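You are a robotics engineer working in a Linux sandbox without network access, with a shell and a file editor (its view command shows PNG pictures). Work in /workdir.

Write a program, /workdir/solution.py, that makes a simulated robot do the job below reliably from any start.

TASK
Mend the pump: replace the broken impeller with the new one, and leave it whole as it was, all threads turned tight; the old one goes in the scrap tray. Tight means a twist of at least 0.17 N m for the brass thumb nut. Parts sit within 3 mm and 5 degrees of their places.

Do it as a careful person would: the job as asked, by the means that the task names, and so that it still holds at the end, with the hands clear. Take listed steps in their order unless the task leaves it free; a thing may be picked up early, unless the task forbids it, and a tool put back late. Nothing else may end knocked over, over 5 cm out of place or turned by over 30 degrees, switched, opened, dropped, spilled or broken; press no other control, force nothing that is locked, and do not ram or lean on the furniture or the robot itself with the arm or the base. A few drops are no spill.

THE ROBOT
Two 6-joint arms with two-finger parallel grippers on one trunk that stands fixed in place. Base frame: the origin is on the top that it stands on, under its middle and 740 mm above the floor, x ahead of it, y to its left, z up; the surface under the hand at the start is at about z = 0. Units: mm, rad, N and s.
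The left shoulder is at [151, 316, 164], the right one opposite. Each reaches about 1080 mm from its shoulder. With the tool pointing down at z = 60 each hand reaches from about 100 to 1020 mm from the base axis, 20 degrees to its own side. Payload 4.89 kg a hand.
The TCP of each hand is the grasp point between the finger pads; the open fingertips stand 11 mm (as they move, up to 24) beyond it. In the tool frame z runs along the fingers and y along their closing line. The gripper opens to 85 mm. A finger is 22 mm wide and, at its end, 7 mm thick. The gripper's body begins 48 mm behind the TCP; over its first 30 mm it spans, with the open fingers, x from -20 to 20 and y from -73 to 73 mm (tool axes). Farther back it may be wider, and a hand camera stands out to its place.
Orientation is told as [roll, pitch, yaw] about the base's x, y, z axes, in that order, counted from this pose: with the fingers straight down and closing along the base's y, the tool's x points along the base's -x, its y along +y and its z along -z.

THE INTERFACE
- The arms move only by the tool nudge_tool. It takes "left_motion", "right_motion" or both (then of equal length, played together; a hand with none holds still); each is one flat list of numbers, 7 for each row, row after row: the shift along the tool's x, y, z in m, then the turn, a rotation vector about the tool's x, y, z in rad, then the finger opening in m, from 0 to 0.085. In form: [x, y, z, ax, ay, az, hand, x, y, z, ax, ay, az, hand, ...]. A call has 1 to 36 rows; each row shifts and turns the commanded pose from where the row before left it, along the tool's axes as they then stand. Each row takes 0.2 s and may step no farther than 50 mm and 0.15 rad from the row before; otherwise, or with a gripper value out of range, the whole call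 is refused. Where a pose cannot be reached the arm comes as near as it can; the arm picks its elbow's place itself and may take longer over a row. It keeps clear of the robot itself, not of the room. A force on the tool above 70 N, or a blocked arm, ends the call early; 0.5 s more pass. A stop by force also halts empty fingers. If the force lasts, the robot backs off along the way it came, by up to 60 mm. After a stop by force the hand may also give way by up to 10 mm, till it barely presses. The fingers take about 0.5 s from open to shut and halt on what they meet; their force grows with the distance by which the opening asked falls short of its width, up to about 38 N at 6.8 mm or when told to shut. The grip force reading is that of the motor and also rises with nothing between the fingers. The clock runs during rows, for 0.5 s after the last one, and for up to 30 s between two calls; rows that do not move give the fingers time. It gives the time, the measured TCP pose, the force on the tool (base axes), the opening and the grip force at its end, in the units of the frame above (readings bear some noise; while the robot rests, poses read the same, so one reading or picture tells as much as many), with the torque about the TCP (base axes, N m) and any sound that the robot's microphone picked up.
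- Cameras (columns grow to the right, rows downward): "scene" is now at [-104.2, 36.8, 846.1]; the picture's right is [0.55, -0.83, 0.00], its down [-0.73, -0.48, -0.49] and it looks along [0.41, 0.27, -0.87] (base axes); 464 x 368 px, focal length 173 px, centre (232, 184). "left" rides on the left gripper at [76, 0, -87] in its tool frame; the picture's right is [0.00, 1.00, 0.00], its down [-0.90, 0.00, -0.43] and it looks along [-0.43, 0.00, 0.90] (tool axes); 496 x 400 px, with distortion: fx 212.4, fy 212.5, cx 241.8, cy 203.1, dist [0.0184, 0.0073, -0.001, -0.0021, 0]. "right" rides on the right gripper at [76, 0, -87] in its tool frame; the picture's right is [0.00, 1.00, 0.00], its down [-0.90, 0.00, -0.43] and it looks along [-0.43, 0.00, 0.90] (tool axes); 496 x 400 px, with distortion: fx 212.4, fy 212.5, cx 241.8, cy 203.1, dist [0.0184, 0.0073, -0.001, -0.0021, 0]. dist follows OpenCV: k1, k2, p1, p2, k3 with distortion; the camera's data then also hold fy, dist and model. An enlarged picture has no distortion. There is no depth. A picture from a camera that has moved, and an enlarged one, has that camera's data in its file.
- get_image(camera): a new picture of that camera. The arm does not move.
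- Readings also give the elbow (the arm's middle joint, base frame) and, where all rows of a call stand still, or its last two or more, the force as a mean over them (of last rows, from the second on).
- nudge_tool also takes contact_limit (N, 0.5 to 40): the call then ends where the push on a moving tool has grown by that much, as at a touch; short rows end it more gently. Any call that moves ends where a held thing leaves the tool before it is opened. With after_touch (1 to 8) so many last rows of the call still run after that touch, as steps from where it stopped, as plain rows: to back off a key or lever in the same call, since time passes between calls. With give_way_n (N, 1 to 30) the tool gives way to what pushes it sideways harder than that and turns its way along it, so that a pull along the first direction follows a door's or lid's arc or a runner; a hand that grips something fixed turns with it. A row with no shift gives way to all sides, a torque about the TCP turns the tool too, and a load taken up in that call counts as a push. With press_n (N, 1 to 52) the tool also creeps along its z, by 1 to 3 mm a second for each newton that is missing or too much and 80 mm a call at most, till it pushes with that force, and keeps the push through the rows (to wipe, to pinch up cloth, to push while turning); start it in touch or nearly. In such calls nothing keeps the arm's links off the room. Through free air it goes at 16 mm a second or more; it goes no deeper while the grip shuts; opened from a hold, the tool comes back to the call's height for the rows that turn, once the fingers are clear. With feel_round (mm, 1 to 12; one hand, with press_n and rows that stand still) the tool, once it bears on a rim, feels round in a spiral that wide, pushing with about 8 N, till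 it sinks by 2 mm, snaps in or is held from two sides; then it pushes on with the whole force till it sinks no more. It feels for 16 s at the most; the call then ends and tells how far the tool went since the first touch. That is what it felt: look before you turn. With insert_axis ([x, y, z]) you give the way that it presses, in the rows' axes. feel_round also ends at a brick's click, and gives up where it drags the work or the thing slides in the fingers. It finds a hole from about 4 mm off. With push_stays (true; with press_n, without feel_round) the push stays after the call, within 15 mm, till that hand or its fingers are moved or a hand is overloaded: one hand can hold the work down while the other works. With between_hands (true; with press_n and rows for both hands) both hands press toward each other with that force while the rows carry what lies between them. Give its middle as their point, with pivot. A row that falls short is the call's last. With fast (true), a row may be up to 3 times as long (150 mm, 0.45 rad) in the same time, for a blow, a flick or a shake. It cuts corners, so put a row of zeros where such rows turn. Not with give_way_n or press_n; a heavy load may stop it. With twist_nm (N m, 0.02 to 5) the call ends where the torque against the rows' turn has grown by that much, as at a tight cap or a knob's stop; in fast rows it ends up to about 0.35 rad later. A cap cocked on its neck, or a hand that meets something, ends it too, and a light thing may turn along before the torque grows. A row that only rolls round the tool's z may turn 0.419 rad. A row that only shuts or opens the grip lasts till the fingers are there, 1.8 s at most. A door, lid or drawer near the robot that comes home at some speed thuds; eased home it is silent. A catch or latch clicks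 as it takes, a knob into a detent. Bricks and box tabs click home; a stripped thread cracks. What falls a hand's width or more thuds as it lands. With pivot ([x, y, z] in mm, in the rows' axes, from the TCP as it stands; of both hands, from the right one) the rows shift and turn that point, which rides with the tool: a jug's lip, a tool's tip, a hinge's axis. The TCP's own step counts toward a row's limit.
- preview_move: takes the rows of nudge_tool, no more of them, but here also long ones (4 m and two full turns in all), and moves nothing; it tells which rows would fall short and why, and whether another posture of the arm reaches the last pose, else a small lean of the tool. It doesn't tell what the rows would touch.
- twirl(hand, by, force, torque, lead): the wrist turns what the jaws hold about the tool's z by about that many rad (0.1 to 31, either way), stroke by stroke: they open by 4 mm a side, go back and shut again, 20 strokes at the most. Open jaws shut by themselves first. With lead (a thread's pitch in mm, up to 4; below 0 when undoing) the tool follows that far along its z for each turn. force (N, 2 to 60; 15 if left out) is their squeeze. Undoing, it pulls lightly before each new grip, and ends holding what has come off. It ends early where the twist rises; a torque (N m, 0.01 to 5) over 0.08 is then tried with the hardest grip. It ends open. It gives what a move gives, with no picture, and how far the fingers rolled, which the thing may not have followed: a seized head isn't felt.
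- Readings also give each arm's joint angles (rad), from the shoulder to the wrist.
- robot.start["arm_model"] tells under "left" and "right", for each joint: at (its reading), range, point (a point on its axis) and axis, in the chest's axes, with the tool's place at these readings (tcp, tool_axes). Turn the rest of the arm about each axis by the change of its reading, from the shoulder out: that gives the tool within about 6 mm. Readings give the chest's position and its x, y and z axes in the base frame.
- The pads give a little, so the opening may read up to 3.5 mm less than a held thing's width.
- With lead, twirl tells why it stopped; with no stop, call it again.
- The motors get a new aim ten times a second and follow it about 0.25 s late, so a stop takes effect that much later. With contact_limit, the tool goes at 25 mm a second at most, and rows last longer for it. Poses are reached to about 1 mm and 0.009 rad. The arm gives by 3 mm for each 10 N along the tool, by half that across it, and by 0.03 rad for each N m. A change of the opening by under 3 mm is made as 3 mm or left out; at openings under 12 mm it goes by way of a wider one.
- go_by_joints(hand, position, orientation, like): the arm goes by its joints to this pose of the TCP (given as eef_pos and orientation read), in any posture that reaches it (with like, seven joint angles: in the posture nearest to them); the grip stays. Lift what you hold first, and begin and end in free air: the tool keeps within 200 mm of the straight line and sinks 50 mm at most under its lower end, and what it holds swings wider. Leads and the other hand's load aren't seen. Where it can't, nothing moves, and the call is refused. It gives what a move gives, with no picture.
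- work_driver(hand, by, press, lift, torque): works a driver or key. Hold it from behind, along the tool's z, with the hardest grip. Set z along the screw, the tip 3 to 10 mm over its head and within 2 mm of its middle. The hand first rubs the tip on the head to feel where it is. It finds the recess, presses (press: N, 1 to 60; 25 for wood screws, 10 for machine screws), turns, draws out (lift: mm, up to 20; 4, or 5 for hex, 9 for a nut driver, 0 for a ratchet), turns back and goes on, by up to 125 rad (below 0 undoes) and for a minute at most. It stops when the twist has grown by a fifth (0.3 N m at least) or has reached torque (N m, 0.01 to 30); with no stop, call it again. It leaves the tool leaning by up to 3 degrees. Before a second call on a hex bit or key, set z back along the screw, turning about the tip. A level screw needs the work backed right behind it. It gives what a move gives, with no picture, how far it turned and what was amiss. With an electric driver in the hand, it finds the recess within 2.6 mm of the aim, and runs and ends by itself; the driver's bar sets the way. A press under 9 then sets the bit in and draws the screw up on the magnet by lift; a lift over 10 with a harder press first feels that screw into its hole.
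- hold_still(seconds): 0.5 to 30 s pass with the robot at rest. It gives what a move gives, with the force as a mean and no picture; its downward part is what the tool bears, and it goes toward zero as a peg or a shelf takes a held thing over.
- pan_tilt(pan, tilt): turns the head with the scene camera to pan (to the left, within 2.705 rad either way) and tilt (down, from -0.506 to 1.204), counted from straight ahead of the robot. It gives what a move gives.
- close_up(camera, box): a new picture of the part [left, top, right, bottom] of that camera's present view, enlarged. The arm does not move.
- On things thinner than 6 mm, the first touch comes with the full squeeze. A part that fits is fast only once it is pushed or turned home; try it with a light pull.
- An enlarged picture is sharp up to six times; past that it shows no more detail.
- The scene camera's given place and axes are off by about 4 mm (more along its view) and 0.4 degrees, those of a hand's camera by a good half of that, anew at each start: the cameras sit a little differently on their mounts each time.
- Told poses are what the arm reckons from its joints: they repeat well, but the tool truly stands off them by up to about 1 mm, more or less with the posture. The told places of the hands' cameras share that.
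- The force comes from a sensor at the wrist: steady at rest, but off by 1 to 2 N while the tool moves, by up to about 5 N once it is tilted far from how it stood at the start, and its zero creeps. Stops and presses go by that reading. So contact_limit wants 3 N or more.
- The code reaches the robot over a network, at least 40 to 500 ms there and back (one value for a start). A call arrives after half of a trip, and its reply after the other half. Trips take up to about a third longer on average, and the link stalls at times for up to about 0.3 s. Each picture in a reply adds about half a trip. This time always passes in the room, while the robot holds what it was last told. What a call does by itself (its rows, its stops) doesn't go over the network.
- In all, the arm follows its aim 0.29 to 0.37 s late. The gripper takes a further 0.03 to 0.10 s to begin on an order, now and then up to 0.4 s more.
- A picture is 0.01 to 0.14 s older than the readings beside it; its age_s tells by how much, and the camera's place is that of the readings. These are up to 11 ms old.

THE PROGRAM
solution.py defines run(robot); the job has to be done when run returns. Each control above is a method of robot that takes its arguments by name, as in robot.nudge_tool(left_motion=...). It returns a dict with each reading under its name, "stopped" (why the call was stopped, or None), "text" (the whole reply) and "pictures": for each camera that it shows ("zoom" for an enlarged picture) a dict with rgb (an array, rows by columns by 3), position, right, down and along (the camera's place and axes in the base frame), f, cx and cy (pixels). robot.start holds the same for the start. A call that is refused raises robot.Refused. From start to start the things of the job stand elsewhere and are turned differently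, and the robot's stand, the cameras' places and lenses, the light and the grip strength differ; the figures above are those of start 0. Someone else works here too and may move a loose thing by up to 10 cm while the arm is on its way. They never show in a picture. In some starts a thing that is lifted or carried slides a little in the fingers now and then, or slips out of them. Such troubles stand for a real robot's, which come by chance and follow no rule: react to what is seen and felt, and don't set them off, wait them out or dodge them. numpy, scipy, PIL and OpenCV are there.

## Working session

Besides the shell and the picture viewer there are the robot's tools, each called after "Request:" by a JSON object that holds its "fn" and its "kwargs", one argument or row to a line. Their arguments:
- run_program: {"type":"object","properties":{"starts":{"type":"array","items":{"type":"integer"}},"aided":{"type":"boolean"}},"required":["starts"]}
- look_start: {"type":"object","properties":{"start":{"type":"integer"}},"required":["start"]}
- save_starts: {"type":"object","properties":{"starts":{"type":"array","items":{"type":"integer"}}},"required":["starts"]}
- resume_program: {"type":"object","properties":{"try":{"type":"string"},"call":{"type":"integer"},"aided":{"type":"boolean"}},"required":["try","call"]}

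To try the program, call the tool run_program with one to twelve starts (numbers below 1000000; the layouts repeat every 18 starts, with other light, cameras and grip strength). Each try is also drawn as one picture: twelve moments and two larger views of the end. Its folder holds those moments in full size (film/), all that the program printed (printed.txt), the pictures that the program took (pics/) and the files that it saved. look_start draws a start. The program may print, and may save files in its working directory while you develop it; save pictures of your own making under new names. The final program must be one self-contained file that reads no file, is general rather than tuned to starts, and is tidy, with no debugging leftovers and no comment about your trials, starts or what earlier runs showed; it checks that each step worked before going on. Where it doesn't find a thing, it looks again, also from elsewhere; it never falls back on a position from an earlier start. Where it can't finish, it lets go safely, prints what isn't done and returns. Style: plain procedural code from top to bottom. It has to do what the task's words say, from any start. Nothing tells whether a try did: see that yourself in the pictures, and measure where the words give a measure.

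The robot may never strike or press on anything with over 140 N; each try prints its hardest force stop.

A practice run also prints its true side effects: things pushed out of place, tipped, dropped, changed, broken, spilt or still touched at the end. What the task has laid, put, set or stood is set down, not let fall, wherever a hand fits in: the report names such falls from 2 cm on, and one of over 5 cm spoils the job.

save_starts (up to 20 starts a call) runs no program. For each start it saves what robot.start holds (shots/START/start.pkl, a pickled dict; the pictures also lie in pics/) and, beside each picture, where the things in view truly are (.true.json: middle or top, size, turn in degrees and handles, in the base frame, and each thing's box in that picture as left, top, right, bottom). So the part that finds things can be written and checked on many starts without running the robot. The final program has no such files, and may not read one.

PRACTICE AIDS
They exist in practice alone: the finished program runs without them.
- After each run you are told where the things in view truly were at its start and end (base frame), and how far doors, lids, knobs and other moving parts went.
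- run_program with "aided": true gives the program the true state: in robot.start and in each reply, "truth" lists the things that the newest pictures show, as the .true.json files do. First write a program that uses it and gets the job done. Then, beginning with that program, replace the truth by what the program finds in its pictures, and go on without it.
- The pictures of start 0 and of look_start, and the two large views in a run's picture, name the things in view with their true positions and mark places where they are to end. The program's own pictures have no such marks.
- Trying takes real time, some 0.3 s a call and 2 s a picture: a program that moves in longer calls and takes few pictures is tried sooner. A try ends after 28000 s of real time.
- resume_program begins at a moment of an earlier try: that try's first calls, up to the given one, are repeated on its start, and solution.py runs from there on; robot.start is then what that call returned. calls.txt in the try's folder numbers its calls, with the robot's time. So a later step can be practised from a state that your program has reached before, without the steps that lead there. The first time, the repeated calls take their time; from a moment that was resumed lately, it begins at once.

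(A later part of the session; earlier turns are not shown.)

```bash
cd /workdir; for s in 9 10 6; do echo == $s; dev/rs.sh 024_start$s 24 | grep -v "(thrown)" | cut -c1-170; done
```

```text
== 9
#70  best merit=24.72, yaw=4.45, lean=-1.38, opening=0, [248.57, 195.52, 71.74]
#71 THROWN first nut lean
#85  search (([246.34, 192.8 , 22.53]), ([ 0.05, 0.07, -1. ]))  TRUE [((247, 193, 20), 179, 180), ((315, 266, 116), -135, 0)]
#89  best merit=-30.64, [246.99, 189.55, 39.62], yaw=4.84, lean=0.17, after=-1.22, left=1.68
#98  best merit=-8.12, [269.97, 185.31, 18.94], yaw=6.02, lean=-1.22, opening=0
#114  search (([252.68, 183.42, 24.43]), ([-0.96, 0.29, -0.03]))  TRUE [((252, 184, 24), -105, 90), ((315, 266, 116), -135, 0)]
#118  best merit=12.82, [246.24, 185.37, 42.65], yaw=5.98, lean=0.17, after=-1.22, left=0.20
#125  best merit=-0.60, [270.63, 184.38, 29.49], yaw=6.02, lean=-1.22, opening=0
#128 RECOVERED first nut
#139 THROWN new impeller pump
#153  search (([362.51, 394.61, 31.41]), ([-0.81, -0.58, -0.02]))  TRUE [((363, 393, 29), 126, 90)]
#157  best merit=-13.34, [376.61, 404.73, 49.15], yaw=0.62, lean=-0.34, after=-1.22, left=0.72
#160 PRINT Trying again: the fingers missed the new impeller.
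#173  search (([361.21, 394.51, 31.41]), ([-0.81, -0.58, -0.02]))  TRUE [((362, 393, 29), 127, 90)]
#177  best merit=-13.94, [375.31, 404.63, 49.15], yaw=0.62, lean=-0.34, after=-1.22, left=0.72
#180 PRINT Trying again: the fingers missed the new impeller.
#193  search (([360.71, 394.31, 28.82]), ([-0.78, -0.62, 0.05]))  TRUE [((361, 394, 29), 129, 90)]
#197  best merit=-11.65, [371.82, 403.18, 46.59], yaw=0.67, lean=-0.17, after=-1.22, left=0.47
#200 PRINT Trying again: the fingers missed the new impeller.
#213  search (([360.11, 393.52, 30.12]), ([-0.78, -0.62, 0.05]))  TRUE [((361, 394, 29), 129, 90)]
#217  best merit=-12.64, [371.22, 402.39, 47.89], yaw=0.67, lean=-0.17, after=-1.22, left=0.47
#220 PRINT Trying again: the fingers missed the new impeller.
== 10
#70 THROWN first nut pump
#84  search (([292. , 571.85, 9.95]), ([ 0.01, -0.07, -1. ]))  TRUE [((291, 572, 9), 111, 180), ((315, 195, 116), -135, 0)]
#90  best merit=-15.87, [296.74, 558.66, 23.4 ], yaw=-1.22, lean=-1.04, after=0.6, left=1.42
#97  best merit=15.27, [233.21, 127.91, 32.74], yaw=0.0, lean=0.6, opening=0
#113  search (([248.96, 128.28, 24.43]), ([1. , 0.01, 0.01]))  TRUE [((249, 129, 24), -89, 90), ((315, 195, 116), -135, 0)]
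#117  best merit=3.95, [252.46, 128.33, 43.05], yaw=3.15, lean=0.0, after=-1.22, left=0.34
#126  best merit=-7.08, [239.2 , 113.95, 27.86], yaw=4.18, lean=-1.22, opening=0
#137 PRINT Trying again: the left hand did not get to [-168.  -57.  180.].
#150  search (([245.72, 125.87, 19.18]), ([0.02, 0.05, 1. ]))  TRUE [((246, 126, 20), 45, 0), ((315, 195, 116), -135, 0)]
#154  best merit=29.26, [245.79, 126.03, 41.27], yaw=1.68, lean=0.0, after=0.04, left=0.0
#161  best merit=19.79, [248.66, 127.34, 42.03], yaw=1.57, lean=0.04, opening=0
#164 RECOVERED first nut
#177  best merit=25.54, yaw=5.75, lean=-1.37, opening=0, [157.85, 134.61, 73.73]
#178 THROWN new impeller lean
#192  search (([114.22, 174.29, 24.59]), ([0., 0., 1.]))  TRUE [((114, 174, 24), -35, 0)]
#196  best merit=28.84, [111.42, 172.68, 52.91], yaw=0.52, lean=0.17, after=0.17, left=0.0
#203  best merit=19.79, [166.9 , 138.32, 52.92], yaw=0.52, lean=0.17, opening=0
#206 RECOVERED new impeller
#268  best merit=28.79, yaw=0.26, lean=-1.40, opening=0, [405.83, 402.66, 131.79]
#269 THROWN housing lean
#283  search (([397.03, 520.25, 37.45]), ([ 0.86, -0.34, -0.39]))  TRUE [((389, 512, 31), 90, 118)]
== 6
#69  best merit=25.50, yaw=4.97, lean=-1.40, opening=0, [244.21, 121.06, 80.93]
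#70 THROWN first nut lean
#84  search (([246.46, 115.04, 21.69]), ([ 0.05, 0.07, -1. ]))  TRUE [((246, 115, 20), -177, 180), ((316, 195, 116), -135, 0)]
#88  best merit=-20.08, [259.57, 105.38, 32.04], yaw=5.62, lean=-1.22, after=0.6, left=1.31
#95  best merit=18.05, [234.04, 127.68, 33.31], yaw=0.0, lean=0.6, opening=0
#111  search (([252.22, 128.92, 23.59]), ([1. , 0.01, 0.01]))  TRUE [((252, 128, 24), -89, 90), ((316, 195, 116), -135, 0)]
#115  best merit=3.95, [255.72, 128.97, 42.22], yaw=3.15, lean=0.0, after=-1.22, left=0.34
#122  best merit=16.74, [239.56, 114.27, 29.19], yaw=4.18, lean=-1.22, opening=0
#133 PRINT Trying again: the left hand did not get to [-168.  -58.  180.].
#146  search (([245.85, 126.73, 19.4 ]), ([0.1 , 0.03, 0.99]))  TRUE [((246, 126, 20), 15, 0), ((316, 195, 116), -135, 0)]
#150  best merit=28.87, [246.2 , 126.82, 41.48], yaw=1.81, lean=0.0, after=1.00e-17, left=0.0
#157  best merit=19.97, [247.55, 128.31, 41.29], yaw=1.83, lean=1.00e-17, opening=0
#160 RECOVERED first nut
#174  best merit=27.98, yaw=0.26, lean=-1.36, opening=0, [314.18, 81.57, 94.93]
#175 THROWN new impeller lean
#189  search (([265.61, 64.99, 24.59]), ([0., 0., 1.]))  TRUE [((266, 64, 24), 5, 0)]
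#193  best merit=29.78, [265.61, 64.99, 53.19], yaw=1.83, lean=0.0, after=0.0, left=0.0
#200  best merit=19.80, [308.49, 79.96, 51.9 ], yaw=1.83, lean=0.0, opening=0
#203 RECOVERED new impeller
#268  best merit=28.80, yaw=0.26, lean=-1.21, opening=0, [402.2 , 398.18, 116.7 ]
#269 THROWN housing lean
```

```bash
cd /workdir; for s in 0 1 3 5 17; do echo == $s; dev/rs.sh 024_start$s 60 | grep -v "(thrown)" | grep -v " best " | sed -E 's/search \(\(//; s/[()]//g' | cut -c1-150; done; grep -h "= fit_pose" runs/024*/log.txt | sed -E 's/.*\[.(.*).\] \(np.float32\(([0-9.]{4}).*/\2 \1/' | awk 'NR%2==0' | sort | cut -c1-4 | tr '\n' ' '
```

```text
== 0
#76 THROWN first nut lean
#90  [294.9, 62.4, 19.4], [0.1 , 0.03, 0.99]  TRUE [296, 62, 20, -32, 0, 316, 195, 116, -135, 0]
#104 RECOVERED first nut
#120 THROWN new impeller lean
#134  [139.96, 159.34, 24.59], [0.02, 0.05, 1. ]  TRUE [139, 158, 24, 81, 0]
#148 RECOVERED new impeller
#205 THROWN housing pump
#219  [431.83, 176.18, 48.23], [0.96, 0.28, 0.06]  TRUE [432, 175, 53, -76, 90]
#235 RECOVERED housing
#280 THROWN old impeller lean
#294  [197.3 , -11.09, 23.3 ], [0., 0., 1.]  TRUE [197, -13, 24, 174, 0]
#308 RECOVERED old impeller
#324 THROWN second nut lean
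#338  [195.67, 199.2 , 20.24], [0.02, 0.05, 1. ]  TRUE [315, 86, 20, -31, 0, 196, 199, 20, -147, 0]
#352 RECOVERED second nut
#369 PRINT The pump is mended.
== 1
#72 THROWN first nut pump
#86  [348.64, 133.54, 22.76], [ 0.39, -0.92, -0.05]  TRUE [348, 133, 24, 24, 90, 315, 195, 116, -135, 0]
#100 RECOVERED first nut
#117 THROWN new impeller lean
#131  [241.41, 98.8 , 23.3 ], [0., 0., 1.]  TRUE [240, 98, 24, 104, 0]
#145 RECOVERED new impeller
#210 THROWN housing lean
#224  [329.27, 502.25, 31.32], [ 0.76, -0.07, -0.64]  TRUE [322, 494, 25, 112, 132]
#239 RECOVERED housing
#284 THROWN old impeller lean
#298  [189.5, 79. , 23.3], [0., 0., 1.]  TRUE [189, 79, 24, 134, 0]
#312 RECOVERED old impeller
#327 THROWN second nut lean
#341  [187.56, 126.29, 20.02], [ 0.01, -0.07, -1. ]  TRUE [247, 128, 20, -2, 0, 187, 126, 20, 134, 180]
#350 PRINT Trying again: the hand finds no way to handle the second nut as it lies.
#354 RECOVERED second nut
#371 PRINT The pump is mended.
== 3
#73 THROWN first nut lean
#87  [298.48, 182.34, 24.43], [-0.52, -0.85, 0.06]  TRUE [299, 182, 24, 150, 90, 316, 266, 116, -135, 0]
#101 RECOVERED first nut
#116 THROWN new impeller lean
#130  [188.31, 84.4 , 24.59], [0., 0., 1.]  TRUE [188, 84, 24, 79, 0]
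#137 PRINT Trying again: the fingers missed the new impeller.
#150  [197.24, 178.88, 27.18], [0., 0., 1.]  TRUE [198, 179, 24, 86, 0]
#164 RECOVERED new impeller
#223 THROWN housing pump
#237  [587.82, 90.85, 29.27], [ 0.55, -0.83, 0.05]  TRUE [587, 91, 42, -146, 90]
#252 RECOVERED housing
#295 THROWN old impeller pump
#309  [346.8 , 277.61, 92.04], [ 0.12, -0.28, 0.95]  TRUE [347, 278, 92, 170, 19]
#323 RECOVERED old impeller
#344 THROWN second nut lean
#358  [149.33, 181.58, 20.24], [0.1 , 0.03, 0.99]  TRUE [295, 164, 20, 70, 0, 150, 181, 20, -158, 0]
#372 RECOVERED second nut
#389 PRINT The pump is mended.
== 5
#73 THROWN first nut lean
#87  [225.3 , 157.61, 23.59], [-0.03, -1. , -0.02]  TRUE [225, 157, 24, -180, 90, 315, 195, 116, -135, 0]
#103 RECOVERED first nut
#117 THROWN new impeller lean
#131  [181.3 , 61.7 , 24.59], [0., 0., 1.]  TRUE [181, 62, 24, 141, 0]
#145 RECOVERED new impeller
#207 THROWN housing lean
#221  [372.64, 482.44, 41.55], [ 0.87, 0.01, -0.5 ]  TRUE [368, 470, 35, 125, 125]
#236 RECOVERED housing
#283 THROWN old impeller pump
#297  [ 86.9 , -20.16, 7.75], [-0.63, -0.59, -0.5 ]  TRUE [569, -10, 13, 24, 0]
#303 PRINT Trying again: something is in the way of the grip on the old impeller.
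#328  [568.63, -10.22, 11.64], [0.02, 0.05, 1. ]  TRUE [569, -10, 13, 24, 0]
#342 RECOVERED old impeller
#359 THROWN second nut lean
#373  [170.79, 134.59, 21.69], [ 0., 0., -1.]  TRUE [227, 149, 20, -4, 0, 171, 135, 20, -145, 180]
#400  [160.95, 132.97, 23.59], [-0.63, -0.78, 0.03]  TRUE [227, 149, 20, -4, 0, 161, 133, 24, 138, 90]
#429  [156.81, 134.59, 19.4 ], [0., 0., 1.]  TRUE [227, 149, 20, -4, 0, 157, 135, 20, -13, 0]
#443 RECOVERED second nut
#460 PRINT The pump is mended.
== 17
#72 THROWN first nut lean
#86  [243. , 87.48, 24.43], [ 0.97, 0.23, -0.01]  TRUE [243, 88, 24, -75, 90, 280, 231, 116, -135, 0]
#100 RECOVERED first nut
#111 THROWN new impeller pump
#125  [388.59, 178.68, 25.89], [0., 0., 1.]  TRUE [388, 178, 24, 176, 0]
#139 RECOVERED new impeller
#199 THROWN housing lean
#213  [288.1 , 458.94, 42.09], [ 0.66, 0.51, -0.55]  TRUE [291, 449, 35, 167, 125]
#229 RECOVERED housing
#275 THROWN old impeller lean
#289  [113.4 , 71.95, 25.89], [0., 0., 1.]  TRUE [113, 71, 24, 109, 0]
#303 RECOVERED old impeller
#319 THROWN second nut lean
#333  [298.85, 128.34, 22.53], [ 0.05, 0.07, -1. ]  TRUE [247, 81, 20, -120, 0, 298, 128, 20, -85, 180]
#360  [297.18, 131.84, 24.43], [0.48, 0.87, 0.04]  TRUE [247, 81, 20, -120, 0, 297, 132, 24, -29, 90]
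#387  [298.76, 122.12, 20.24], [0.02, 0.05, 1. ]  TRUE [247, 81, 20, -120, 0, 299, 122, 20, 19, 0]
#401 RECOVERED second nut
#418 PRINT The pump is mended.
0.44 0.47 0.48 0.61 0.61 0.63 0.67 0.67 0.68 0.70 0.73 0.74 0.74 0.74 0.75 0.75 0.75 0.76 0.77 0.77 0.78 0.80 0.81 0.85 0.87 0.88 0.88 0.89 0.90 0.90 0.90 0.91 0.92 0.92 0.92 0.93 0.93 0.93 0.93 0.93 0.93 0.94 0.94 0.95 0.96 0.96 0.96 0.96 0.97 0.97 0.97 0.97 0.97 0.98 0.99 0.99 1.01 1.01 1.02 1.03 1.04 1.05 
```

```bash
cd /workdir; ls; ls dev; wc -l dev/main.py; sed -n 1,330p dev/main.py
```

```text
dev
mont.py
pics
runs
shots
solution.py
start0
survey.py
ba2.py
base.py
build.py
camrel.py
canddev.py
canddev2.py
drop.py
e1.py
e10.py
e11.py
e12.py
e2.py
e3.py
e4.py
e5.py
e6.py
e7.py
e8.py
e9.py
ed.py
fit2.py
fitdev.py
lg.sh
main.py
main_v1.py
main_v2.py
mk.sh
mont.py
rs.sh
s1.py
showdrops.py
showmask.py
spy.txt
t1.py
t2.py
t3.py
t4.py
throw.py
vis.py
wrap.py
1245 dev/main.py
"""Mend the pump: nuts off, housing off, old impeller to the tray, new one on, housing on, nuts tight.

The left hand does the work and finds everything with its own camera. The right hand holds the motor
down while the old impeller is pulled. A part that slips or is moved is looked for, stood up on the board
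and taken from there. Lengths are in mm, heights are over the table, and the place of a part is the middle
of its foot.
"""
from itertools import product
from types import SimpleNamespace

import cv2
import numpy as np
from scipy.fft import fft2, ifft2
from scipy.ndimage import gaussian_filter1d
from scipy.optimize import least_squares
from scipy.spatial.transform import Rotation

UP = np.array([0.0, 0.0, 1.0])
TOOL_DOWN = np.diag([-1.0, 1.0, -1.0])
ARM_OFFSET = 134.0      # the hand stands this far beside the plane of its arm
WRIST_LIMIT = 2.9
STROKE = 2 * WRIST_LIMIT
ROW_TURN = 0.14
ALL_ROUND = np.arange(24) * np.pi / 12
GIVE = 0.3              # mm for each N along the tool
TIP = 23.6              # shut fingertips beyond the TCP
HALF_FINGER = 11.0
WRIST_BACK = 242.0      # the wrist behind the TCP
LEANS = np.radians(np.arange(-70, 41, 10))
HIGH = 240.0            # the height at which the hand leans
CAMERA_OUT = 76.0
RIGHT_REST = np.array([380.0, -260.0, 320.0])

BOARD_TOP = 11.0
TRAY_FLOOR = 15.0
TRAY_TOP = 33.0
FLANGE_TOP = 74.0
EAR_TOP = 108.0
THREAD_START = 114.0
STUD_TOP = 118.0
CLEAR = 142.0           # whatever is above this clears the whole pump
STUDS = (54.0, -49.0)   # from the shaft along the pump's heading
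PITCH = 1.0
TIGHT = 0.17

# circles: (radius, height) of the level circles that a thing shows when it stands. edge: the one that is
# measured, with the weights of log red, green and blue that rise across it outward. rims and outline: the
# circles and the shape that it shows from any side. tint: least and most of green / red and blue / red.
# grip: height of the TCP over the foot. opening and width: of the fingers before and in the grip.
# holds: (height, width, height that the fingers must keep over) of the grips for a part that has fallen.
# lean: how far the camera can be tipped down while the part is set on the board.
NUT = SimpleNamespace(
    name="nut", circles=[(12, 17), (3, 17)], edge=(3.0, 17, (1, 1, -0.5)), tint=((0.6, 0.05), (0.93, 0.48)),
    rims=[(3, 0), (7, 0), (12.3, 7), (12.3, 17), (3, 17)], outline=[(7, 0), (7, 7), (12.3, 7), (12.3, 17)],
    radius=12.5, height=17, grip=29.5, opening=38, width=24.5, holds=[(12, 24.5, -np.inf)], lean=0.6)
HOUSING = SimpleNamespace(
    name="housing", circles=[(10.6, 61), (13.5, 61), (30, 36)], edge=(10.6, 61, (0.5, 0.5, 0.5)),
    tint=((0.87, 0.83), (1.13, 1.17)),
    rims=[(26.5, 0), (30, 0), (30, 36), (13.5, 61), (10.6, 61)], outline=[(30, 0), (30, 36), (13.5, 37), (13.5, 61)],
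    radius=62, height=61, grip=64.0, opening=46, width=28.3, holds=[(47, 28.3, 40), (53, 28.3, 39)], lean=0.95)
IMPELLER = SimpleNamespace(
    name="new impeller", circles=[(19, 3), (6.5, 26)], edge=(19.0, 3, (-1.5, 0, 0)), tint=((0.82, 0.61), (1.08, 0.95)),
    rims=[(3.5, 0), (19, 0), (19, 3), (6.7, 25.5)], outline=[(19, 0), (19, 3), (13, 14), (6.7, 15), (6.7, 25.5)],
    radius=19, height=26, grip=42.0, opening=30, width=13.7, holds=[(23, 13.7, 16), (26, 13.7, 15.5), (2, 38, -np.inf)], lean=0.6)
OLD_IMPELLER = SimpleNamespace(**{**vars(IMPELLER), "name": "old impeller", "tint": ((0.57, 0.25), (0.83, 0.59))})
NUTS = [SimpleNamespace(**{**vars(NUT), "name": name}) for name in ("first nut", "second nut")]
EAR = SimpleNamespace(name="ear", circles=[(3.3, 34), (9, 34)], edge=(3.3, 34, (0.5, 0.5, 0.5)))
SEAL = SimpleNamespace(name="seal", circles=[(22, 3), (24.7, 3)], edge=(24.7, 0.6, (-1, 1, 0)))
STUD = SimpleNamespace(name="stud", circles=[(2.2, 0), (3, -1)], edge=None)
COLLAR_UP = [(7, 17)]   # the circle that only an upturned nut shows
BOARD_COLOUR = np.array([60.0, 82.0, 65.0])

# Upright cylinders round the pump: (along its heading, to the left of that, radius, top).
MOTOR_SHAPE = [(0, 0, 40, 75), (42, 0, 24, 75), (-42, 0, 24, 75)]
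FITTINGS_SHAPE = [(54, 0, 4, 118), (-49, 0, 4, 118), (0, 36, 22, 55)] + [(a, b, 32, 20) for a in (-48, 0, 48) for b in (-28, 28)]
HOUSING_SHAPE = [(0, 0, 32, 135), (52, 0, 13, 125), (-48, 0, 13, 125), (0, 42, 16, 105)]


class Trouble(Exception):
    """A step did not work."""


# ---------------------------------------------------------------- geometry

def way(angle):
    return np.array([np.cos(angle), np.sin(angle), 0.0])


def bearing(vector):
    return np.arctan2(vector[1], vector[0])


def unit(vector):
    return vector / np.linalg.norm(vector)


def wrap(angle):
    return (angle + np.pi) % (2 * np.pi) - np.pi


def at(place, z):
    return np.array([place[0], place[1], z], float)


def apart(a, b):
    return np.linalg.norm((np.asarray(a) - b)[..., :2], axis=-1)


def upright(yaw, lean=0.0):
    """Tool axes with the fingers down and the camera looking toward yaw; a lean tips the fingers that way."""
    return Rotation.from_euler("z", yaw).as_matrix() @ TOOL_DOWN @ Rotation.from_euler("y", -lean).as_matrix()


def stud_place(job, which, z):
    return at(job.shaft + STUDS[which] * way(job.heading), z)


def ring_points(part, rings, middle, axis):
    """Points on circles of a part that lies with this middle and this axis."""
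    across = unit(np.cross(axis, [0.3, 0.9, 0.0]))
    angles = np.arange(64)[:, None] * np.pi / 32
    ring = np.cos(angles) * across + np.sin(angles) * np.cross(axis, across)
    return np.array([middle + (z - part.height / 2) * axis + radius * ring for radius, z in rings])


# ---------------------------------------------------------------- motion

def pose(job, hand="left"):
    axes = Rotation.from_euler("xyz", job.reading[hand + "_orientation"]).as_matrix() @ TOOL_DOWN
    return np.array(job.reading[hand + "_eef_pos"]) - job.level * UP, axes


def height(job):
    return pose(job)[0][2]


def tool_yaw(job):
    return bearing(pose(job)[1][:, 1]) - np.pi / 2


def wrist_angle(job):
    return job.reading["left_joint angles"][6]


def push(job, hand="left"):
    """The force with which the tool bears downward."""
    return job.reading.get(hand + "_mean force", job.reading[hand + "_contact_force"])[2]


def twist(job):
    return job.reading["left_wrist_torque"][2]


def rest_rows(count):
    return [[0.0] * 6] * count


def roll_rows(angle, most=0.415):
    count = int(np.ceil(abs(angle) / most))
    return [[0, 0, 0, 0, 0, angle / count] for _ in range(count)]


def line_rows(start, end, step):
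    """Rows from one pose straight to another."""
    shift, axes = end[0] - start[0], start[1]
    turn = Rotation.from_matrix(axes.T @ end[1]).as_rotvec()
    count = int(np.ceil(max(1, np.linalg.norm(shift) / step, np.linalg.norm(turn) / ROW_TURN)))
    rows = []
    for _ in range(count):
        rows.append([*(axes.T @ shift / count), *(turn / count)])
        axes = axes @ Rotation.from_rotvec(turn / count).as_matrix()
    return rows


def rise_rows(job, by, step, hand="left"):
    position, axes = pose(job, hand)
    return line_rows((position, axes), (position + by * UP, axes), step)


def motion_of(job, rows, hand="left"):
    return np.ravel([[*np.divide(row[:3], 1000), *row[3:], job.opening[hand] / 1000] for row in rows]).tolist()


def play(job, rows, hand="left", **limits):
    """Play rows of shift and turn with the hand's present opening; tell whether they were stopped."""
    for first in range(0, len(rows), 36):
        job.reading = job.robot.nudge_tool(**{hand + "_motion": motion_of(job, rows[first:first + 36], hand)}, **limits)
        if job.held and job.reading["left_opening"] < 8:
            job.astray, job.held = job.held, None
            raise Trouble(f"the {job.astray.name} left the fingers")
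        if job.reading["stopped"]:
            return True
    return False


def arrive(job, rows, position, hand="left"):
    if play(job, rows, hand) or np.linalg.norm(pose(job, hand)[0] - position) > 6:
        raise Trouble(f"the {hand} hand did not get to {np.round(position)}")


def move(job, position, axes=None, hand="left", step=40.0, pause=0):
    """A straight move through free air."""
    end = (position, upright(tool_yaw(job)) if axes is None else axes)
    arrive(job, line_rows(pose(job, hand), end, step) + rest_rows(pause), position, hand)


def arm_swing(job, place):
    """The yaw that the left tool has over this place when its wrist joint is at zero."""
    return bearing(place - job.base) + np.arcsin(min(1.0, ARM_OFFSET / apart(place, job.base)))


def in_reach(job, place):
    return 260 < apart(place, job.base) < 850


def safe_height(job):
    return CLEAR + (job.held.grip if job.held else TIP + 10)


def travel(job, position, yaw, pause=0):
    """In one call: rise clear of the pump, straighten and turn the hand, go across and come down to the position."""
    here, axes = pose(job)
    risen = (at(here, max(here[2], safe_height(job))), axes)
    first = (at(here - WRIST_BACK * axes[:, 2], risen[0][2]), upright(tool_yaw(job)))
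    wrist = np.clip(wrap(yaw - arm_swing(job, position)), -WRIST_LIMIT, WRIST_LIMIT)
    swing = wrap(arm_swing(job, position) + wrist_angle(job) - tool_yaw(job))
    turn = swing + wrist - wrist_angle(job)
    on_the_way = min(2.5, max(abs(swing), ROW_TURN * apart(first[0], position) / 40))
    roll = turn - np.clip(turn, -on_the_way, on_the_way)
    over = (at(position, max(position[2], safe_height(job))), upright(tool_yaw(job) + turn))
    rows = line_rows((here, axes), risen, 40.0) + line_rows(risen, first, 40.0) + roll_rows(-roll)
    rows += line_rows((first[0], upright(tool_yaw(job) + roll)), over, 40.0)
    if position[2] < over[0][2]:
        rows += rest_rows(1) + line_rows(over, (position, over[1]), 40.0)
    arrive(job, rows + rest_rows(pause), position)


def settle(job, target, yaw, point=np.zeros(3), within=0.6):
    """Bring a point that rides with the tool to the target, as closely as the joints allow."""
    for _ in range(7):
        position, axes = pose(job)
        miss = target - position - axes @ point
        straight = np.abs(axes - upright(yaw)).max() < 0.009
        if straight and np.hypot(*miss[:2]) < within and abs(miss[2]) < 0.8:
            return
        if straight and np.linalg.norm(miss) < 2:
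            move(job, position + 0.7 * miss, axes)
        else:
            move(job, target - upright(yaw) @ point, upright(yaw), step=10.0)


def feel_down(job, lowest, near=8.0, limit=4.0):
    """Lower the left hand, slowly over the last stretch; give the height at which it touches, or None."""
    way_down = height(job) - lowest
    quick = max(0.0, way_down - near)
    rows = (rise_rows(job, -quick, 3.0) if quick else []) + rise_rows(job, quick - way_down, 1.0)
    free = push(job)
    if play(job, rows, contact_limit=limit):
        return height(job) + GIVE * (push(job) - free)
    return None


def set_fingers(job, opening, hand="left"):
    if hand == "left":
        job.held = None
    job.opening[hand] = opening
    play(job, rest_rows(3), hand)


def grip(job, part, width=None):
    opening = job.opening["left"]
    set_fingers(job, 0)
    if abs(job.reading["left_opening"] - (width or part.width)) > 2.5:
        set_fingers(job, opening)
        raise Trouble(f"the fingers missed the {part.name}")
    job.held = part


def placed(job, shape):
    ahead, left = way(job.heading), way(job.heading + np.pi / 2)
    return [(job.shaft + a * ahead + b * left, radius, top) for a, b, radius, top in shape]


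def gaps(points, things):
    """The distance of each point from the nearest of these upright cylinders."""
    places, radii, tops = map(np.array, zip(*things))
    points = np.asarray(points)[..., None, :]
    return np.hypot(np.maximum(apart(points, places) - radii, 0), np.maximum(points[..., 2] - tops, 0)).min(-1)


def clearance(job, position, axes, opening):
    """The least gap between the left hand in this pose and the pump, the robot or a loose thing, or its body and the board."""
    housing_off = HOUSING.name in job.lying or HOUSING in (job.held, job.astray)
    things = placed(job, MOTOR_SHAPE + FITTINGS_SHAPE + ([] if housing_off else HOUSING_SHAPE))
    things += [(job.base, 110, 400), (np.zeros(3), 70, 900), *job.rim, *job.lying.values()]
    half = opening / 2
    balls = [(0, 0, -80, 42), (0, 0, -150, 55), (0, 0, -230, 60), (CAMERA_OUT, 0, -87, 32)]
    balls += [(x, side * y, z, radius) for side in (-1, 1) for x, y, z, radius in
              ((-6, half + 3, 18, 6), (6, half + 3, 18, 6), (0, half + 6, 2, 11), (0, half + 18, -18, 16), (0, 45, -48, 26))]
    balls = np.array(balls)
    middles = position + balls[:, :3] @ axes.T
    over_board = 3 * (middles[:4, 2] - balls[:4, 3] - BOARD_TOP)
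    return min(np.min(gaps(middles, things) - balls[:, 3]), over_board.min())


def ease(job, position, yaw, opening, lean=0.0):
    """A merit of a pose: high with room round the hand and with little turning of the wrist to get there."""
    axes = upright(yaw, lean)
    place = position - WRIST_BACK * axes[:, 2]
    wrist = wrap(yaw - arm_swing(job, place))
    room = min(clearance(job, position, axes, opening), 20.0)
    if room < -12:
        return -np.inf
    awkward = abs(wrist) > WRIST_LIMIT - 0.15 - 0.3 * abs(lean) or not in_reach(job, place)
    return room - 100 * awkward - 2 * abs(wrist - wrist_angle(job))


def clear_yaw(job, foot, part, choices=ALL_ROUND):
    """The best yaw for holding the part where it stands at this place."""
    return max(choices, key=lambda yaw: ease(job, foot + part.grip * UP, yaw, part.opening))


# ---------------------------------------------------------------- pictures

def frame_of(pic):
    return np.column_stack([pic["right"], pic["down"], pic["along"]])


def with_frame(pic, position, frame):
    return {**pic, "position": position, "right": frame[:, 0], "down": frame[:, 1], "along": frame[:, 2]}
```

```bash
cd /workdir; sed -n 330,790p dev/main.py
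```

```text
    return {**pic, "position": position, "right": frame[:, 0], "down": frame[:, 1], "along": frame[:, 2]}


def corrected(job, pic):
    """A picture of the left hand, placed by the tool's pose and the calibration, with a neutral colour cast."""
    position, axes = pose(job)
    frame = axes @ job.mount[1]
    pic = with_frame(pic, position + axes @ job.mount[0] + frame @ job.lens[:3],
                     frame @ Rotation.from_rotvec(job.lens[3:6]).as_matrix())
    scale = 1 + job.lens[6]
    return {**pic, "f": pic["f"] * scale, "fy": pic.get("fy", pic["f"]) * scale,
            "rgb": (pic["rgb"] * job.gains).astype(np.float32)}


def picture(job):
    return corrected(job, job.robot.get_image(camera="left")["pictures"]["left"])


def close_up(job, centre, radius):
    """An enlarged picture of the left hand that shows a level disc."""
    view = corrected(job, job.robot.start["pictures"]["left"])
    u, v = project(view, [centre + radius * way(a) for a in np.arange(12) * np.pi / 6])
    rows, columns = view["rgb"].shape[:2]
    share = np.clip(max(np.ptp(u) / columns, np.ptp(v) / rows), 1 / 6, 0.9)
    left = np.clip((u.min() + u.max() - share * columns) / 2, 0, columns * (1 - share))
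    top = np.clip((v.min() + v.max() - share * rows) / 2, 0, rows * (1 - share))
    box = [int(left), int(top), int(left + share * columns), int(top + share * rows)]
    return corrected(job, job.robot.close_up(camera="left", box=box)["pictures"]["zoom"])


def project(pic, points):
    d = np.asarray(points, float) - pic["position"]
    depth = np.maximum(d @ pic["along"], 1.0)
    x, y = d @ pic["right"] / depth, d @ pic["down"] / depth
    if "dist" in pic:
        k1, k2, p1, p2, k3 = pic["dist"]
        r2 = np.minimum(x * x + y * y, 4.0)
        g = 1 + r2 * (k1 + r2 * (k2 + r2 * k3))
        x, y = x * g + 2 * p1 * x * y + p2 * (r2 + 2 * x * x), y * g + p1 * (r2 + 2 * y * y) + 2 * p2 * x * y
    return pic["cx"] + pic["f"] * x, pic["cy"] + pic.get("fy", pic["f"]) * y


def colours_at(pic, points):
    u, v = project(pic, points)
    return cv2.remap(pic["rgb"].astype(np.float32), np.float32(u - 0.5), np.float32(v - 0.5), cv2.INTER_LINEAR)


def grid(centre, half, step):
    line = np.arange(-round(half / step), round(half / step) + 1) * step
    x, y = np.meshgrid(line, line)
    return centre + np.dstack([x, y, np.zeros_like(x)])


def top_view(pic, places):
    return cv2.GaussianBlur(colours_at(pic, places), (0, 0), 1.0)


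def is_green(view):
    return (view[..., 1] > 1.06 * view[..., 0] + 1) & (view[..., 1] > 1.04 * view[..., 2] + 1)


def has_tint(view, tint):
    ratios = view[..., 1:] / (view[..., :1] + 1)
    return np.all((ratios > tint[0]) & (ratios < tint[1]), axis=-1) & (view[..., 0] > 24)


def largest_patch(mask):
    _, labels, stats, _ = cv2.connectedComponentsWithStats(np.uint8(mask))
    return mask & (labels == 1 + np.argmax(stats[1:, cv2.CC_STAT_AREA])) if mask.any() else mask


def circle_scores(pic, places, step, circles):
    """For each place, from -1 to 1, how well the picture's edges follow the circles of a thing standing there."""
    total = 0.0
    for radius, z in circles:
        gy, gx = np.gradient(np.log(top_view(pic, places + z * UP) + 20), axis=(0, 1))
        power = (gx * gx + gy * gy).sum(2) + 0.04 ** 2
        size = int(radius / step) + 3
        y, x = np.mgrid[-size:size + 1, -size:size + 1]
        band = np.exp(-0.5 * ((np.hypot(x, y) - radius / step) / 0.7) ** 2)
        twice = 2 * np.arctan2(y, x)
        total = total + (cv2.filter2D((gx * gx - gy * gy).sum(2) / power, -1, band * np.cos(twice))
                         + cv2.filter2D((2 * gx * gy).sum(2) / power, -1, band * np.sin(twice))) / band.sum()
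    return total / len(circles)


def fit_edge(pic, foot, edge):
    """Refine a place by the edge of one circle; also give the share of that edge which is seen."""
    radius, z, weights = edge
    rays = np.array([way(a) for a in np.arange(90) * np.pi / 45])
    terms = np.column_stack([rays[:, :2], np.ones(len(rays))])
    offsets = np.linspace(-1, 1, 41)
    for _ in range(3):
        shade = np.log(colours_at(pic, foot + z * UP + rays[:, None] * (radius + offsets)[:, None]) + 20) @ weights
        slope = gaussian_filter1d(shade, 3, axis=1, order=1, mode="nearest")
        found = offsets[slope.argmax(1)]
        clear = (slope.max(1) > 0.004) & (np.abs(found) < 1)
        fit = np.zeros(3)
        for spread in (0.5, 0.3, 0.2, 0.12, 0.12):
            trust = clear / (1 + ((found - terms @ fit) / spread) ** 2) ** 2
            fit = np.linalg.solve(terms.T @ (trust[:, None] * terms) + 0.1 * np.eye(3), terms.T @ (trust * found))
        foot = foot + at(fit, 0)
    return foot, np.mean(clear & (np.abs(found - terms @ fit) < 0.25))


def locate(pic, thing, guess, reach):
    """The exact place of a thing that stands within reach of the guess, or None."""
    size = max(radius for radius, _ in thing.circles)
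    step = np.clip(size / 30, 0.1, 0.4)
    places = grid(guess, reach + size + 2, step)
    scores = np.where(apart(places, guess) <= reach, circle_scores(pic, places, step, thing.circles), -1)
    foot = places[np.unravel_index(scores.argmax(), scores.shape)]
    if scores.max() < 0.2:
        return None
    if thing.edge is None:
        return foot
    foot, seen = fit_edge(pic, foot, thing.edge)
    return foot if seen > 0.45 else None


def look_at(job, thing, guess, reach):
    radius, z = thing.circles[0]
    pic = close_up(job, guess + z * UP, radius + reach + 6)
    return locate(pic, thing, guess, reach), pic


def measure(job, thing, guess, reach=6.0):
    """The place of a thing on the pump, with its height, from two opposite sides."""
    z = thing.circles[0][1]
    lines = []
    for wrist in np.array([-0.5, 0.5, -0.25, 0.75]) * np.pi * (-1 if wrist_angle(job) > 0 else 1):
        travel(job, at(guess, max(guess[2] + z + 55, safe_height(job))), arm_swing(job, guess) + wrist, pause=2)
        foot, pic = look_at(job, thing, guess, reach)
        if foot is not None:
            ray = foot + z * UP - pic["position"]
            lines.append((pic["position"], np.eye(3) - np.outer(ray, ray) / (ray @ ray)))
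        if len(lines) == 2:
            return np.linalg.solve(sum(across for _, across in lines), sum(across @ eye for eye, across in lines)) - z * UP
    raise Trouble(f"the {thing.name} is not seen on the pump")


def measure_stud(job, which):
    """The tip of a stud, seen from straight above with the hand on either side of it."""
    guess = stud_place(job, which, STUD_TOP)
    found = []
    for yaw in job.heading + np.array([0.5, -0.5, 0.2, -0.8]) * np.pi:
        travel(job, at(guess + CAMERA_OUT * way(yaw), safe_height(job)), yaw, pause=2)
        tip, _ = look_at(job, STUD, guess, 4.0)
        for other in found:
            if tip is not None and apart(tip, other) < 1.0:
                return (tip + other) / 2
        found += [] if tip is None else [tip]
    raise Trouble("a stud is not seen")


# ---------------------------------------------------------------- finding the work

def find_board(job):
    """The middle of the green board and the way in which it runs, by the head camera."""
    places = grid(at(job.base, BOARD_TOP), 800, 5.0)
    pic = job.robot.start["pictures"]["scene"]
    for pan in (0.6, 0.0, 1.2, -0.6, None):
        green = is_green(top_view(pic, places)) & (apart(places, job.base) < 800)
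        board = places[largest_patch(green)][:, :2]
        if len(board) * 25 > 60000:
            middle, (width, length), angle = cv2.minAreaRect(np.float32(board))
            along = way(np.radians(angle) + (length > width) * np.pi / 2)
            return at(middle, BOARD_TOP), bearing(along * np.sign(along[:2] @ middle))
        if pan is not None:
            job.reading = job.robot.pan_tilt(pan=pan, tilt=1.0)
            pic = job.robot.get_image(camera="scene")["pictures"]["scene"]
    raise Trouble("the work board is not seen")


def spot_pump(pic, around):
    """The shaft and heading of the pump, roughly, by its housing between two nuts; or None."""
    places = grid(at(around, 0), 300, 1.0)
    housing = circle_scores(pic, places + FLANGE_TOP * UP, 1.0, HOUSING.circles)
    nuts = cv2.dilate(circle_scores(pic, places + EAR_TOP * UP, 1.0, NUT.circles), np.ones((5, 5)))
    best = (0.5, None)
    for heading in np.arange(120) * np.pi / 60:
        shifted = [np.roll(nuts, np.round(-stud * way(heading)[1::-1]).astype(int), (0, 1)) for stud in STUDS]
        scores = (housing + shifted[0] + shifted[1]) / 3
        if scores.max() > best[0]:
            best = (scores.max(), (places[np.unravel_index(scores.argmax(), scores.shape)], heading))
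    return best[1]


def find_pump(job):
    job.board, job.along = find_board(job)
    for shift, turn in ((0, 0), (0, np.pi), (180, 0), (-120, 0)):
        over = job.board + shift * way(job.along)
        travel(job, at(over, 300), job.along + turn, pause=1)
        pic = picture(job)
        view = top_view(pic, grid(over, 300, 3.0))
        found = spot_pump(pic, over)
        if found and is_green(view).any():
            gains = job.gains * BOARD_COLOUR / np.median(view[is_green(view)], axis=0)
            job.gains = gains / gains.mean()
            job.shaft, job.heading = found
            return
    raise Trouble("the pump is not seen")


def take_level(job):
    """Touch the top of a nut, so that heights count from the table on which the pump stands."""
    set_fingers(job, 0)
    top = stud_place(job, 0, EAR_TOP + NUT.height + TIP)
    travel(job, top + 20 * UP, job.heading)
    touch = feel_down(job, top[2] - 10, near=16)
    if touch is None:
        raise Trouble("there is no nut where one was seen")
    job.level += touch - top[2]
    set_fingers(job, 85)


def calibrate(job):
    """Look at the nuts and the inlet from all round; solve for their places and the camera's errors together."""
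    job.lens = np.zeros(7)
    things = [NUT, NUT, HOUSING]
    feet = np.array([stud_place(job, 0, EAR_TOP), stud_place(job, 1, EAR_TOP), at(job.shaft, FLANGE_TOP)])
    tops = feet + np.array([thing.height * UP for thing in things])
    sights = []
    for wrist, z, out in ((2.4, 185, 0), (0.8, 185, 0), (-0.8, 185, 0), (-2.4, 185, 0), (-1.6, 270, 60), (1.6, 270, 60)):
        yaw = arm_swing(job, job.shaft) + wrist
        travel(job, at(job.shaft + out * way(yaw), z), yaw, pause=2)
        pic = close_up(job, tops.mean(0), 76)
        for index, thing in enumerate(things):
            foot = locate(pic, thing, feet[index], 10.0)
            if foot is not None:
                frame = frame_of(pic)
                sights.append((index, pic["position"], frame, frame.T @ (foot + thing.height * UP - pic["position"])))
    if len(sights) < 13:
        raise Trouble("the pump is not seen clearly")

    def misses(x):
        points, out = x[7:].reshape(3, 3), []
        for index, eye, frame, ray in sights:
            eye = eye + frame @ x[:3]
            ray = frame @ Rotation.from_rotvec(x[3:6]).apply(ray * [1, 1, 1 + x[6]])
            out += list((eye + ray * (points[index, 2] - eye[2]) / ray[2] - points[index])[:2] / 0.1)
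        spacing = apart(points[0], points[1]) - (STUDS[0] - STUDS[1])
        return np.r_[out, x[:3] / 3, x[3:6] / 0.005, x[6] / 0.01, (points - tops)[:, 2] / 0.3, spacing / 0.1]

    fit = least_squares(misses, np.r_[np.zeros(7), tops.ravel()], loss="soft_l1", x_scale="jac")
    if np.median(np.abs(fit.fun)) > 2:
        raise Trouble("the views of the pump do not agree")
    job.lens = fit.x[:7]
    one, other, inlet = fit.x[7:].reshape(3, 3)
    if apart(one, inlet) < apart(other, inlet):
        one, other = other, one
    take_studs(job, one, other)


def take_studs(job, first, second):
    job.heading = bearing(first - second)
    job.shaft = at((first + second) / 2 - np.mean(STUDS) * way(job.heading), 0)


def spot_part(job, pic, part, around):
    """Rough places of parts of this kind that stand on the board, the likeliest first."""
    places = grid(at(around, BOARD_TOP), 260, 1.0)
    scores = circle_scores(pic, places, 1.0, part.circles)
    radius, z = max(part.circles)
    tinted = cv2.blur(np.float32(has_tint(top_view(pic, places + z * UP), part.tint)), (int(1.4 * radius),) * 2)
    scores = np.where((tinted > 0.4) & (apart(places, job.shaft) > 60), scores, 0)
    found = []
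    while scores.max() > 0.45 and len(found) < 3:
        found.append(places[np.unravel_index(scores.argmax(), scores.shape)])
        scores[apart(places, found[-1]) < 2 * radius] = 0
    return found


def spot_tray(job, pic, around):
    """Note the red tray's floor and rim where the picture shows all of it; tell whether it does."""
    places = grid(at(around, TRAY_FLOOR + 12), 330, 2.0)
    view = top_view(pic, places)
    red = (view[..., 0] > 1.65 * view[..., 1]) & (view[..., 0] > 1.5 * view[..., 2]) & (view[..., 0] > 30)
    tray = places[largest_patch(red & (apart(places, job.shaft) > 90))][:, :2]
    if len(tray) < 200:
        return False
    middle, size, angle = cv2.minAreaRect(np.float32(tray))
    if not (75 < min(size) < 105 and 100 < max(size) < 130):
        return False
    corners = cv2.boxPoints((middle, size, angle))
    job.tray = at(middle, TRAY_FLOOR)
    job.rim = [(at(point, 0), 2, TRAY_TOP) for side in range(4) for point in np.linspace(corners[side - 1], corners[side], 12)]
    return True


def note_place(job, part, foot):
    job.lying[part.name] = (foot, part.radius, foot[2] + part.height)


def survey(job):
    """Look along the board both ways: note the bare board, the new impeller and the tray."""
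    job.map = grid(at(job.shaft, BOARD_TOP), 330, 3.0)
    job.bare = np.zeros(job.map.shape[:2], bool)
    for yaw in (job.along, job.along + np.pi):
        travel(job, at(job.shaft + 50 * way(yaw), 290), yaw, pause=1)
        pic = picture(job)
        job.bare |= is_green(top_view(pic, job.map))
        for place in spot_part(job, pic, IMPELLER, job.shaft)[:1]:
            note_place(job, IMPELLER, place)
        if job.tray is None:
            spot_tray(job, pic, job.shaft)


def free_spot(job, part):
    """A bare place on the board for a part; the housing keeps off the side from which the right hand comes."""
    room = 3.0 * cv2.distanceTransform(np.uint8(job.bare), cv2.DIST_L2, 5) - part.radius
    for place, radius, _ in [*job.lying.values(), *job.rim]:
        room = np.minimum(room, apart(job.map, place) - radius - part.radius)
    ahead = (job.map - job.shaft) @ way(job.along)
    allowed = (apart(job.map, job.shaft) > 115 + part.radius) & (apart(job.map, job.base) > 300)
    if part is HOUSING:
        allowed &= ahead > 0
    merit = np.where(allowed, np.minimum(room, 45) - 0.1 * apart(job.map, job.shaft), -np.inf)
    if part is not HOUSING:
        merit -= 15 * (ahead > 0)
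    best = np.unravel_index(merit.argmax(), merit.shape)
    if not allowed[best] or room[best] < 3:
        raise Trouble(f"there is no room on the board for the {part.name}")
    return job.map[best]


# ---------------------------------------------------------------- handling parts

def lift(job, by=10, aside=np.zeros(3)):
    """Raise a gripped part gently off its place; where it is caught, put it back and let go."""
    part, (start, axes) = job.held, pose(job)
    rest = line_rows((start + 4 * UP, axes), (start + by * UP + aside, axes), 4.0)
    if play(job, rise_rows(job, 4, 2.0) + rest, contact_limit=7):
        play(job, line_rows(pose(job), (start, axes), 2.0), contact_limit=14)
        set_fingers(job, min(job.reading["left_opening"] + 14, 85))
        raise Trouble(f"the {part.name} does not come free")


def put_down(job, spot, yaw, slack=12):
    """Set the held part down at a spot and leave it; False where it meets something too soon."""
    part = job.held
    rest = spot[2] + part.grip
    travel(job, at(spot, rest + 40), yaw)
    touch = feel_down(job, rest - 8, near=16)
    if touch is None or touch > rest + slack:
        move(job, at(spot, safe_height(job)))
        return False
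    set_fingers(job, part.opening)
    note_place(job, part, spot)
    move(job, at(spot, height(job) + 50))
    return True


def lay_aside(job):
    part = job.held
    for slack in (12, 12, 40):
        spot = free_spot(job, part)
        if put_down(job, spot, clear_yaw(job, spot, part, [tool_yaw(job)] if part is HOUSING else ALL_ROUND), slack):
            return
        job.bare &= apart(job.map, spot) > 40
    raise Trouble(f"the {part.name} could not be set down")


def ears_of(pic, foot, guess=None):
    """The housing's two ear holes, the one on the longer arm first; or None."""
    if guess is None:
        places = grid(foot, 70, 0.5)
        scores = cv2.dilate(circle_scores(pic, places, 0.5, EAR.circles), np.ones((5, 5)))
        headings = np.arange(360) * np.pi / 180
        index = [np.round(140 + 2 * stud * np.array([np.sin(headings), np.cos(headings)])).astype(int) for stud in STUDS]
        guess = headings[np.argmax(scores[tuple(index[0])] + scores[tuple(index[1])])]
    ears = [locate(pic, EAR, foot + stud * way(guess), 3.0) for stud in STUDS]
    if ears[0] is None or ears[1] is None or abs(apart(*ears) - (STUDS[0] - STUDS[1])) > 2:
        return None
    return ears


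def is_taken(job, part, middle):
    """Whether something else is known to be where the middle of this part seems to be."""
    feet = [foot for foot, _, _ in job.lying.values()]
    feet += [stud_place(job, which, EAR_TOP) for which, nut in enumerate(NUTS) if nut is not part and nut.name not in job.lying]
    return gaps(middle, placed(job, MOTOR_SHAPE)) == 0 or any(np.linalg.norm(middle - foot - 10 * UP) < 16 for foot in feet)


def find_part(job, part, last):
    """Find a part that stands at or near its last place; give its foot and ears, with the hand over it and turned to grip."""
    job.opening["left"] = 85
    for yaw in (job.along, job.along + np.pi / 2):
        travel(job, at(last + 30 * way(yaw), 230), yaw, pause=1)
        places = [place for place in spot_part(job, picture(job), part, last) if not is_taken(job, part, place + 10 * UP)]
        for place in sorted(places, key=lambda place: apart(place, last)):
            ears, yaws = None, ALL_ROUND
            if part is HOUSING:
                ears = ears_of(close_up(job, place + 34 * UP, 75), place)
                if ears is None:
                    continue
                yaws = bearing(ears[0] - ears[1]) + np.array([0, np.pi])
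            travel(job, place + (part.grip + 55) * UP, clear_yaw(job, place, part, yaws), pause=2)
            foot, pic = look_at(job, part, place, 12.0)
            if foot is not None and not (part in NUTS and circle_scores(pic, grid(foot, 10, 0.4), 0.4, COLLAR_UP).max() > 0.45):
                return foot, ears
    raise Trouble(f"the {part.name} does not stand where it was")


def held_points(job, part, guess):
    """Where the held part's foot is in the tool's axes (for the housing: the feet of its ears), or None."""
    position, axes = pose(job)
    points = position + guess @ axes.T
    thing = EAR if part is HOUSING else part
    radius, z = thing.circles[0]
    pic = close_up(job, points.mean(0) + z * UP, apart(points[0], points[-1]) / 2 + radius + 8)
    found = [locate(pic, thing, point, 3.0) for point in points]
    return None if any(point is None for point in found) else (np.array(found) - position) @ axes


def fetch(job, part):
    """Pick a part up from the board; give the points by which it is held, as held_points does."""
    job.astray = part
    if part.name not in job.lying:
        raise Trouble(f"the {part.name} has not been seen")
    foot, ears = find_part(job, part, job.lying.pop(part.name)[0])
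    yaw = tool_yaw(job)
    job.opening["left"] = part.opening
    move(job, foot + (part.grip + 30) * UP, pause=1)
    if play(job, rise_rows(job, -28, 4.0), contact_limit=5):
        raise Trouble(f"something is in the way of the grip on the {part.name}")
    settle(job, foot + part.grip * UP, yaw)
    grip(job, part)
    position, axes = pose(job)
    points = np.array([foot] if ears is None else [foot + stud * way(bearing(ears[0] - ears[1])) for stud in STUDS])
    points = (points - position) @ axes
    points[:, 1] -= ((foot - position) @ axes)[1]
    if part is HOUSING or part in NUTS:
        points = held_points(job, part, points)
    if points is None:
        set_fingers(job, part.opening)
        raise Trouble(f"the {part.name} does not sit right in the fingers")
    lift(job)
    job.astray = None
    return points


def check_hold(job, points):
    now = held_points(job, job.held, points)
    if now is None or np.abs(now - points).max() > 0.5:
        raise Trouble(f"the {job.held.name} has slid in the fingers")


# ---------------------------------------------------------------- parts that have gone astray

def blob_scores(pic, places, part, step):
    """For each place, from 0 to 1, how well it has the part's tint and stands out from what is round it."""
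    view = top_view(pic, places)
    tinted = cv2.blur(np.float32(has_tint(view, part.tint)), (7, 7))
    shade = np.log(cv2.blur(view, (5, 5)) + 20)
    shifts = [np.int32((part.radius / step + 4) * way(angle)[:2]) for angle in ALL_ROUND[::3]]
    contrast = np.sort([np.linalg.norm(shade - np.roll(shade, shift, (0, 1)), axis=2) for shift in shifts], axis=0)[1]
    alike = np.mean([np.roll(tinted, shift, (0, 1)) for shift in shifts], axis=0)
    return tinted * np.minimum(contrast / 0.3, 1) * (1 - alike / 2)
```

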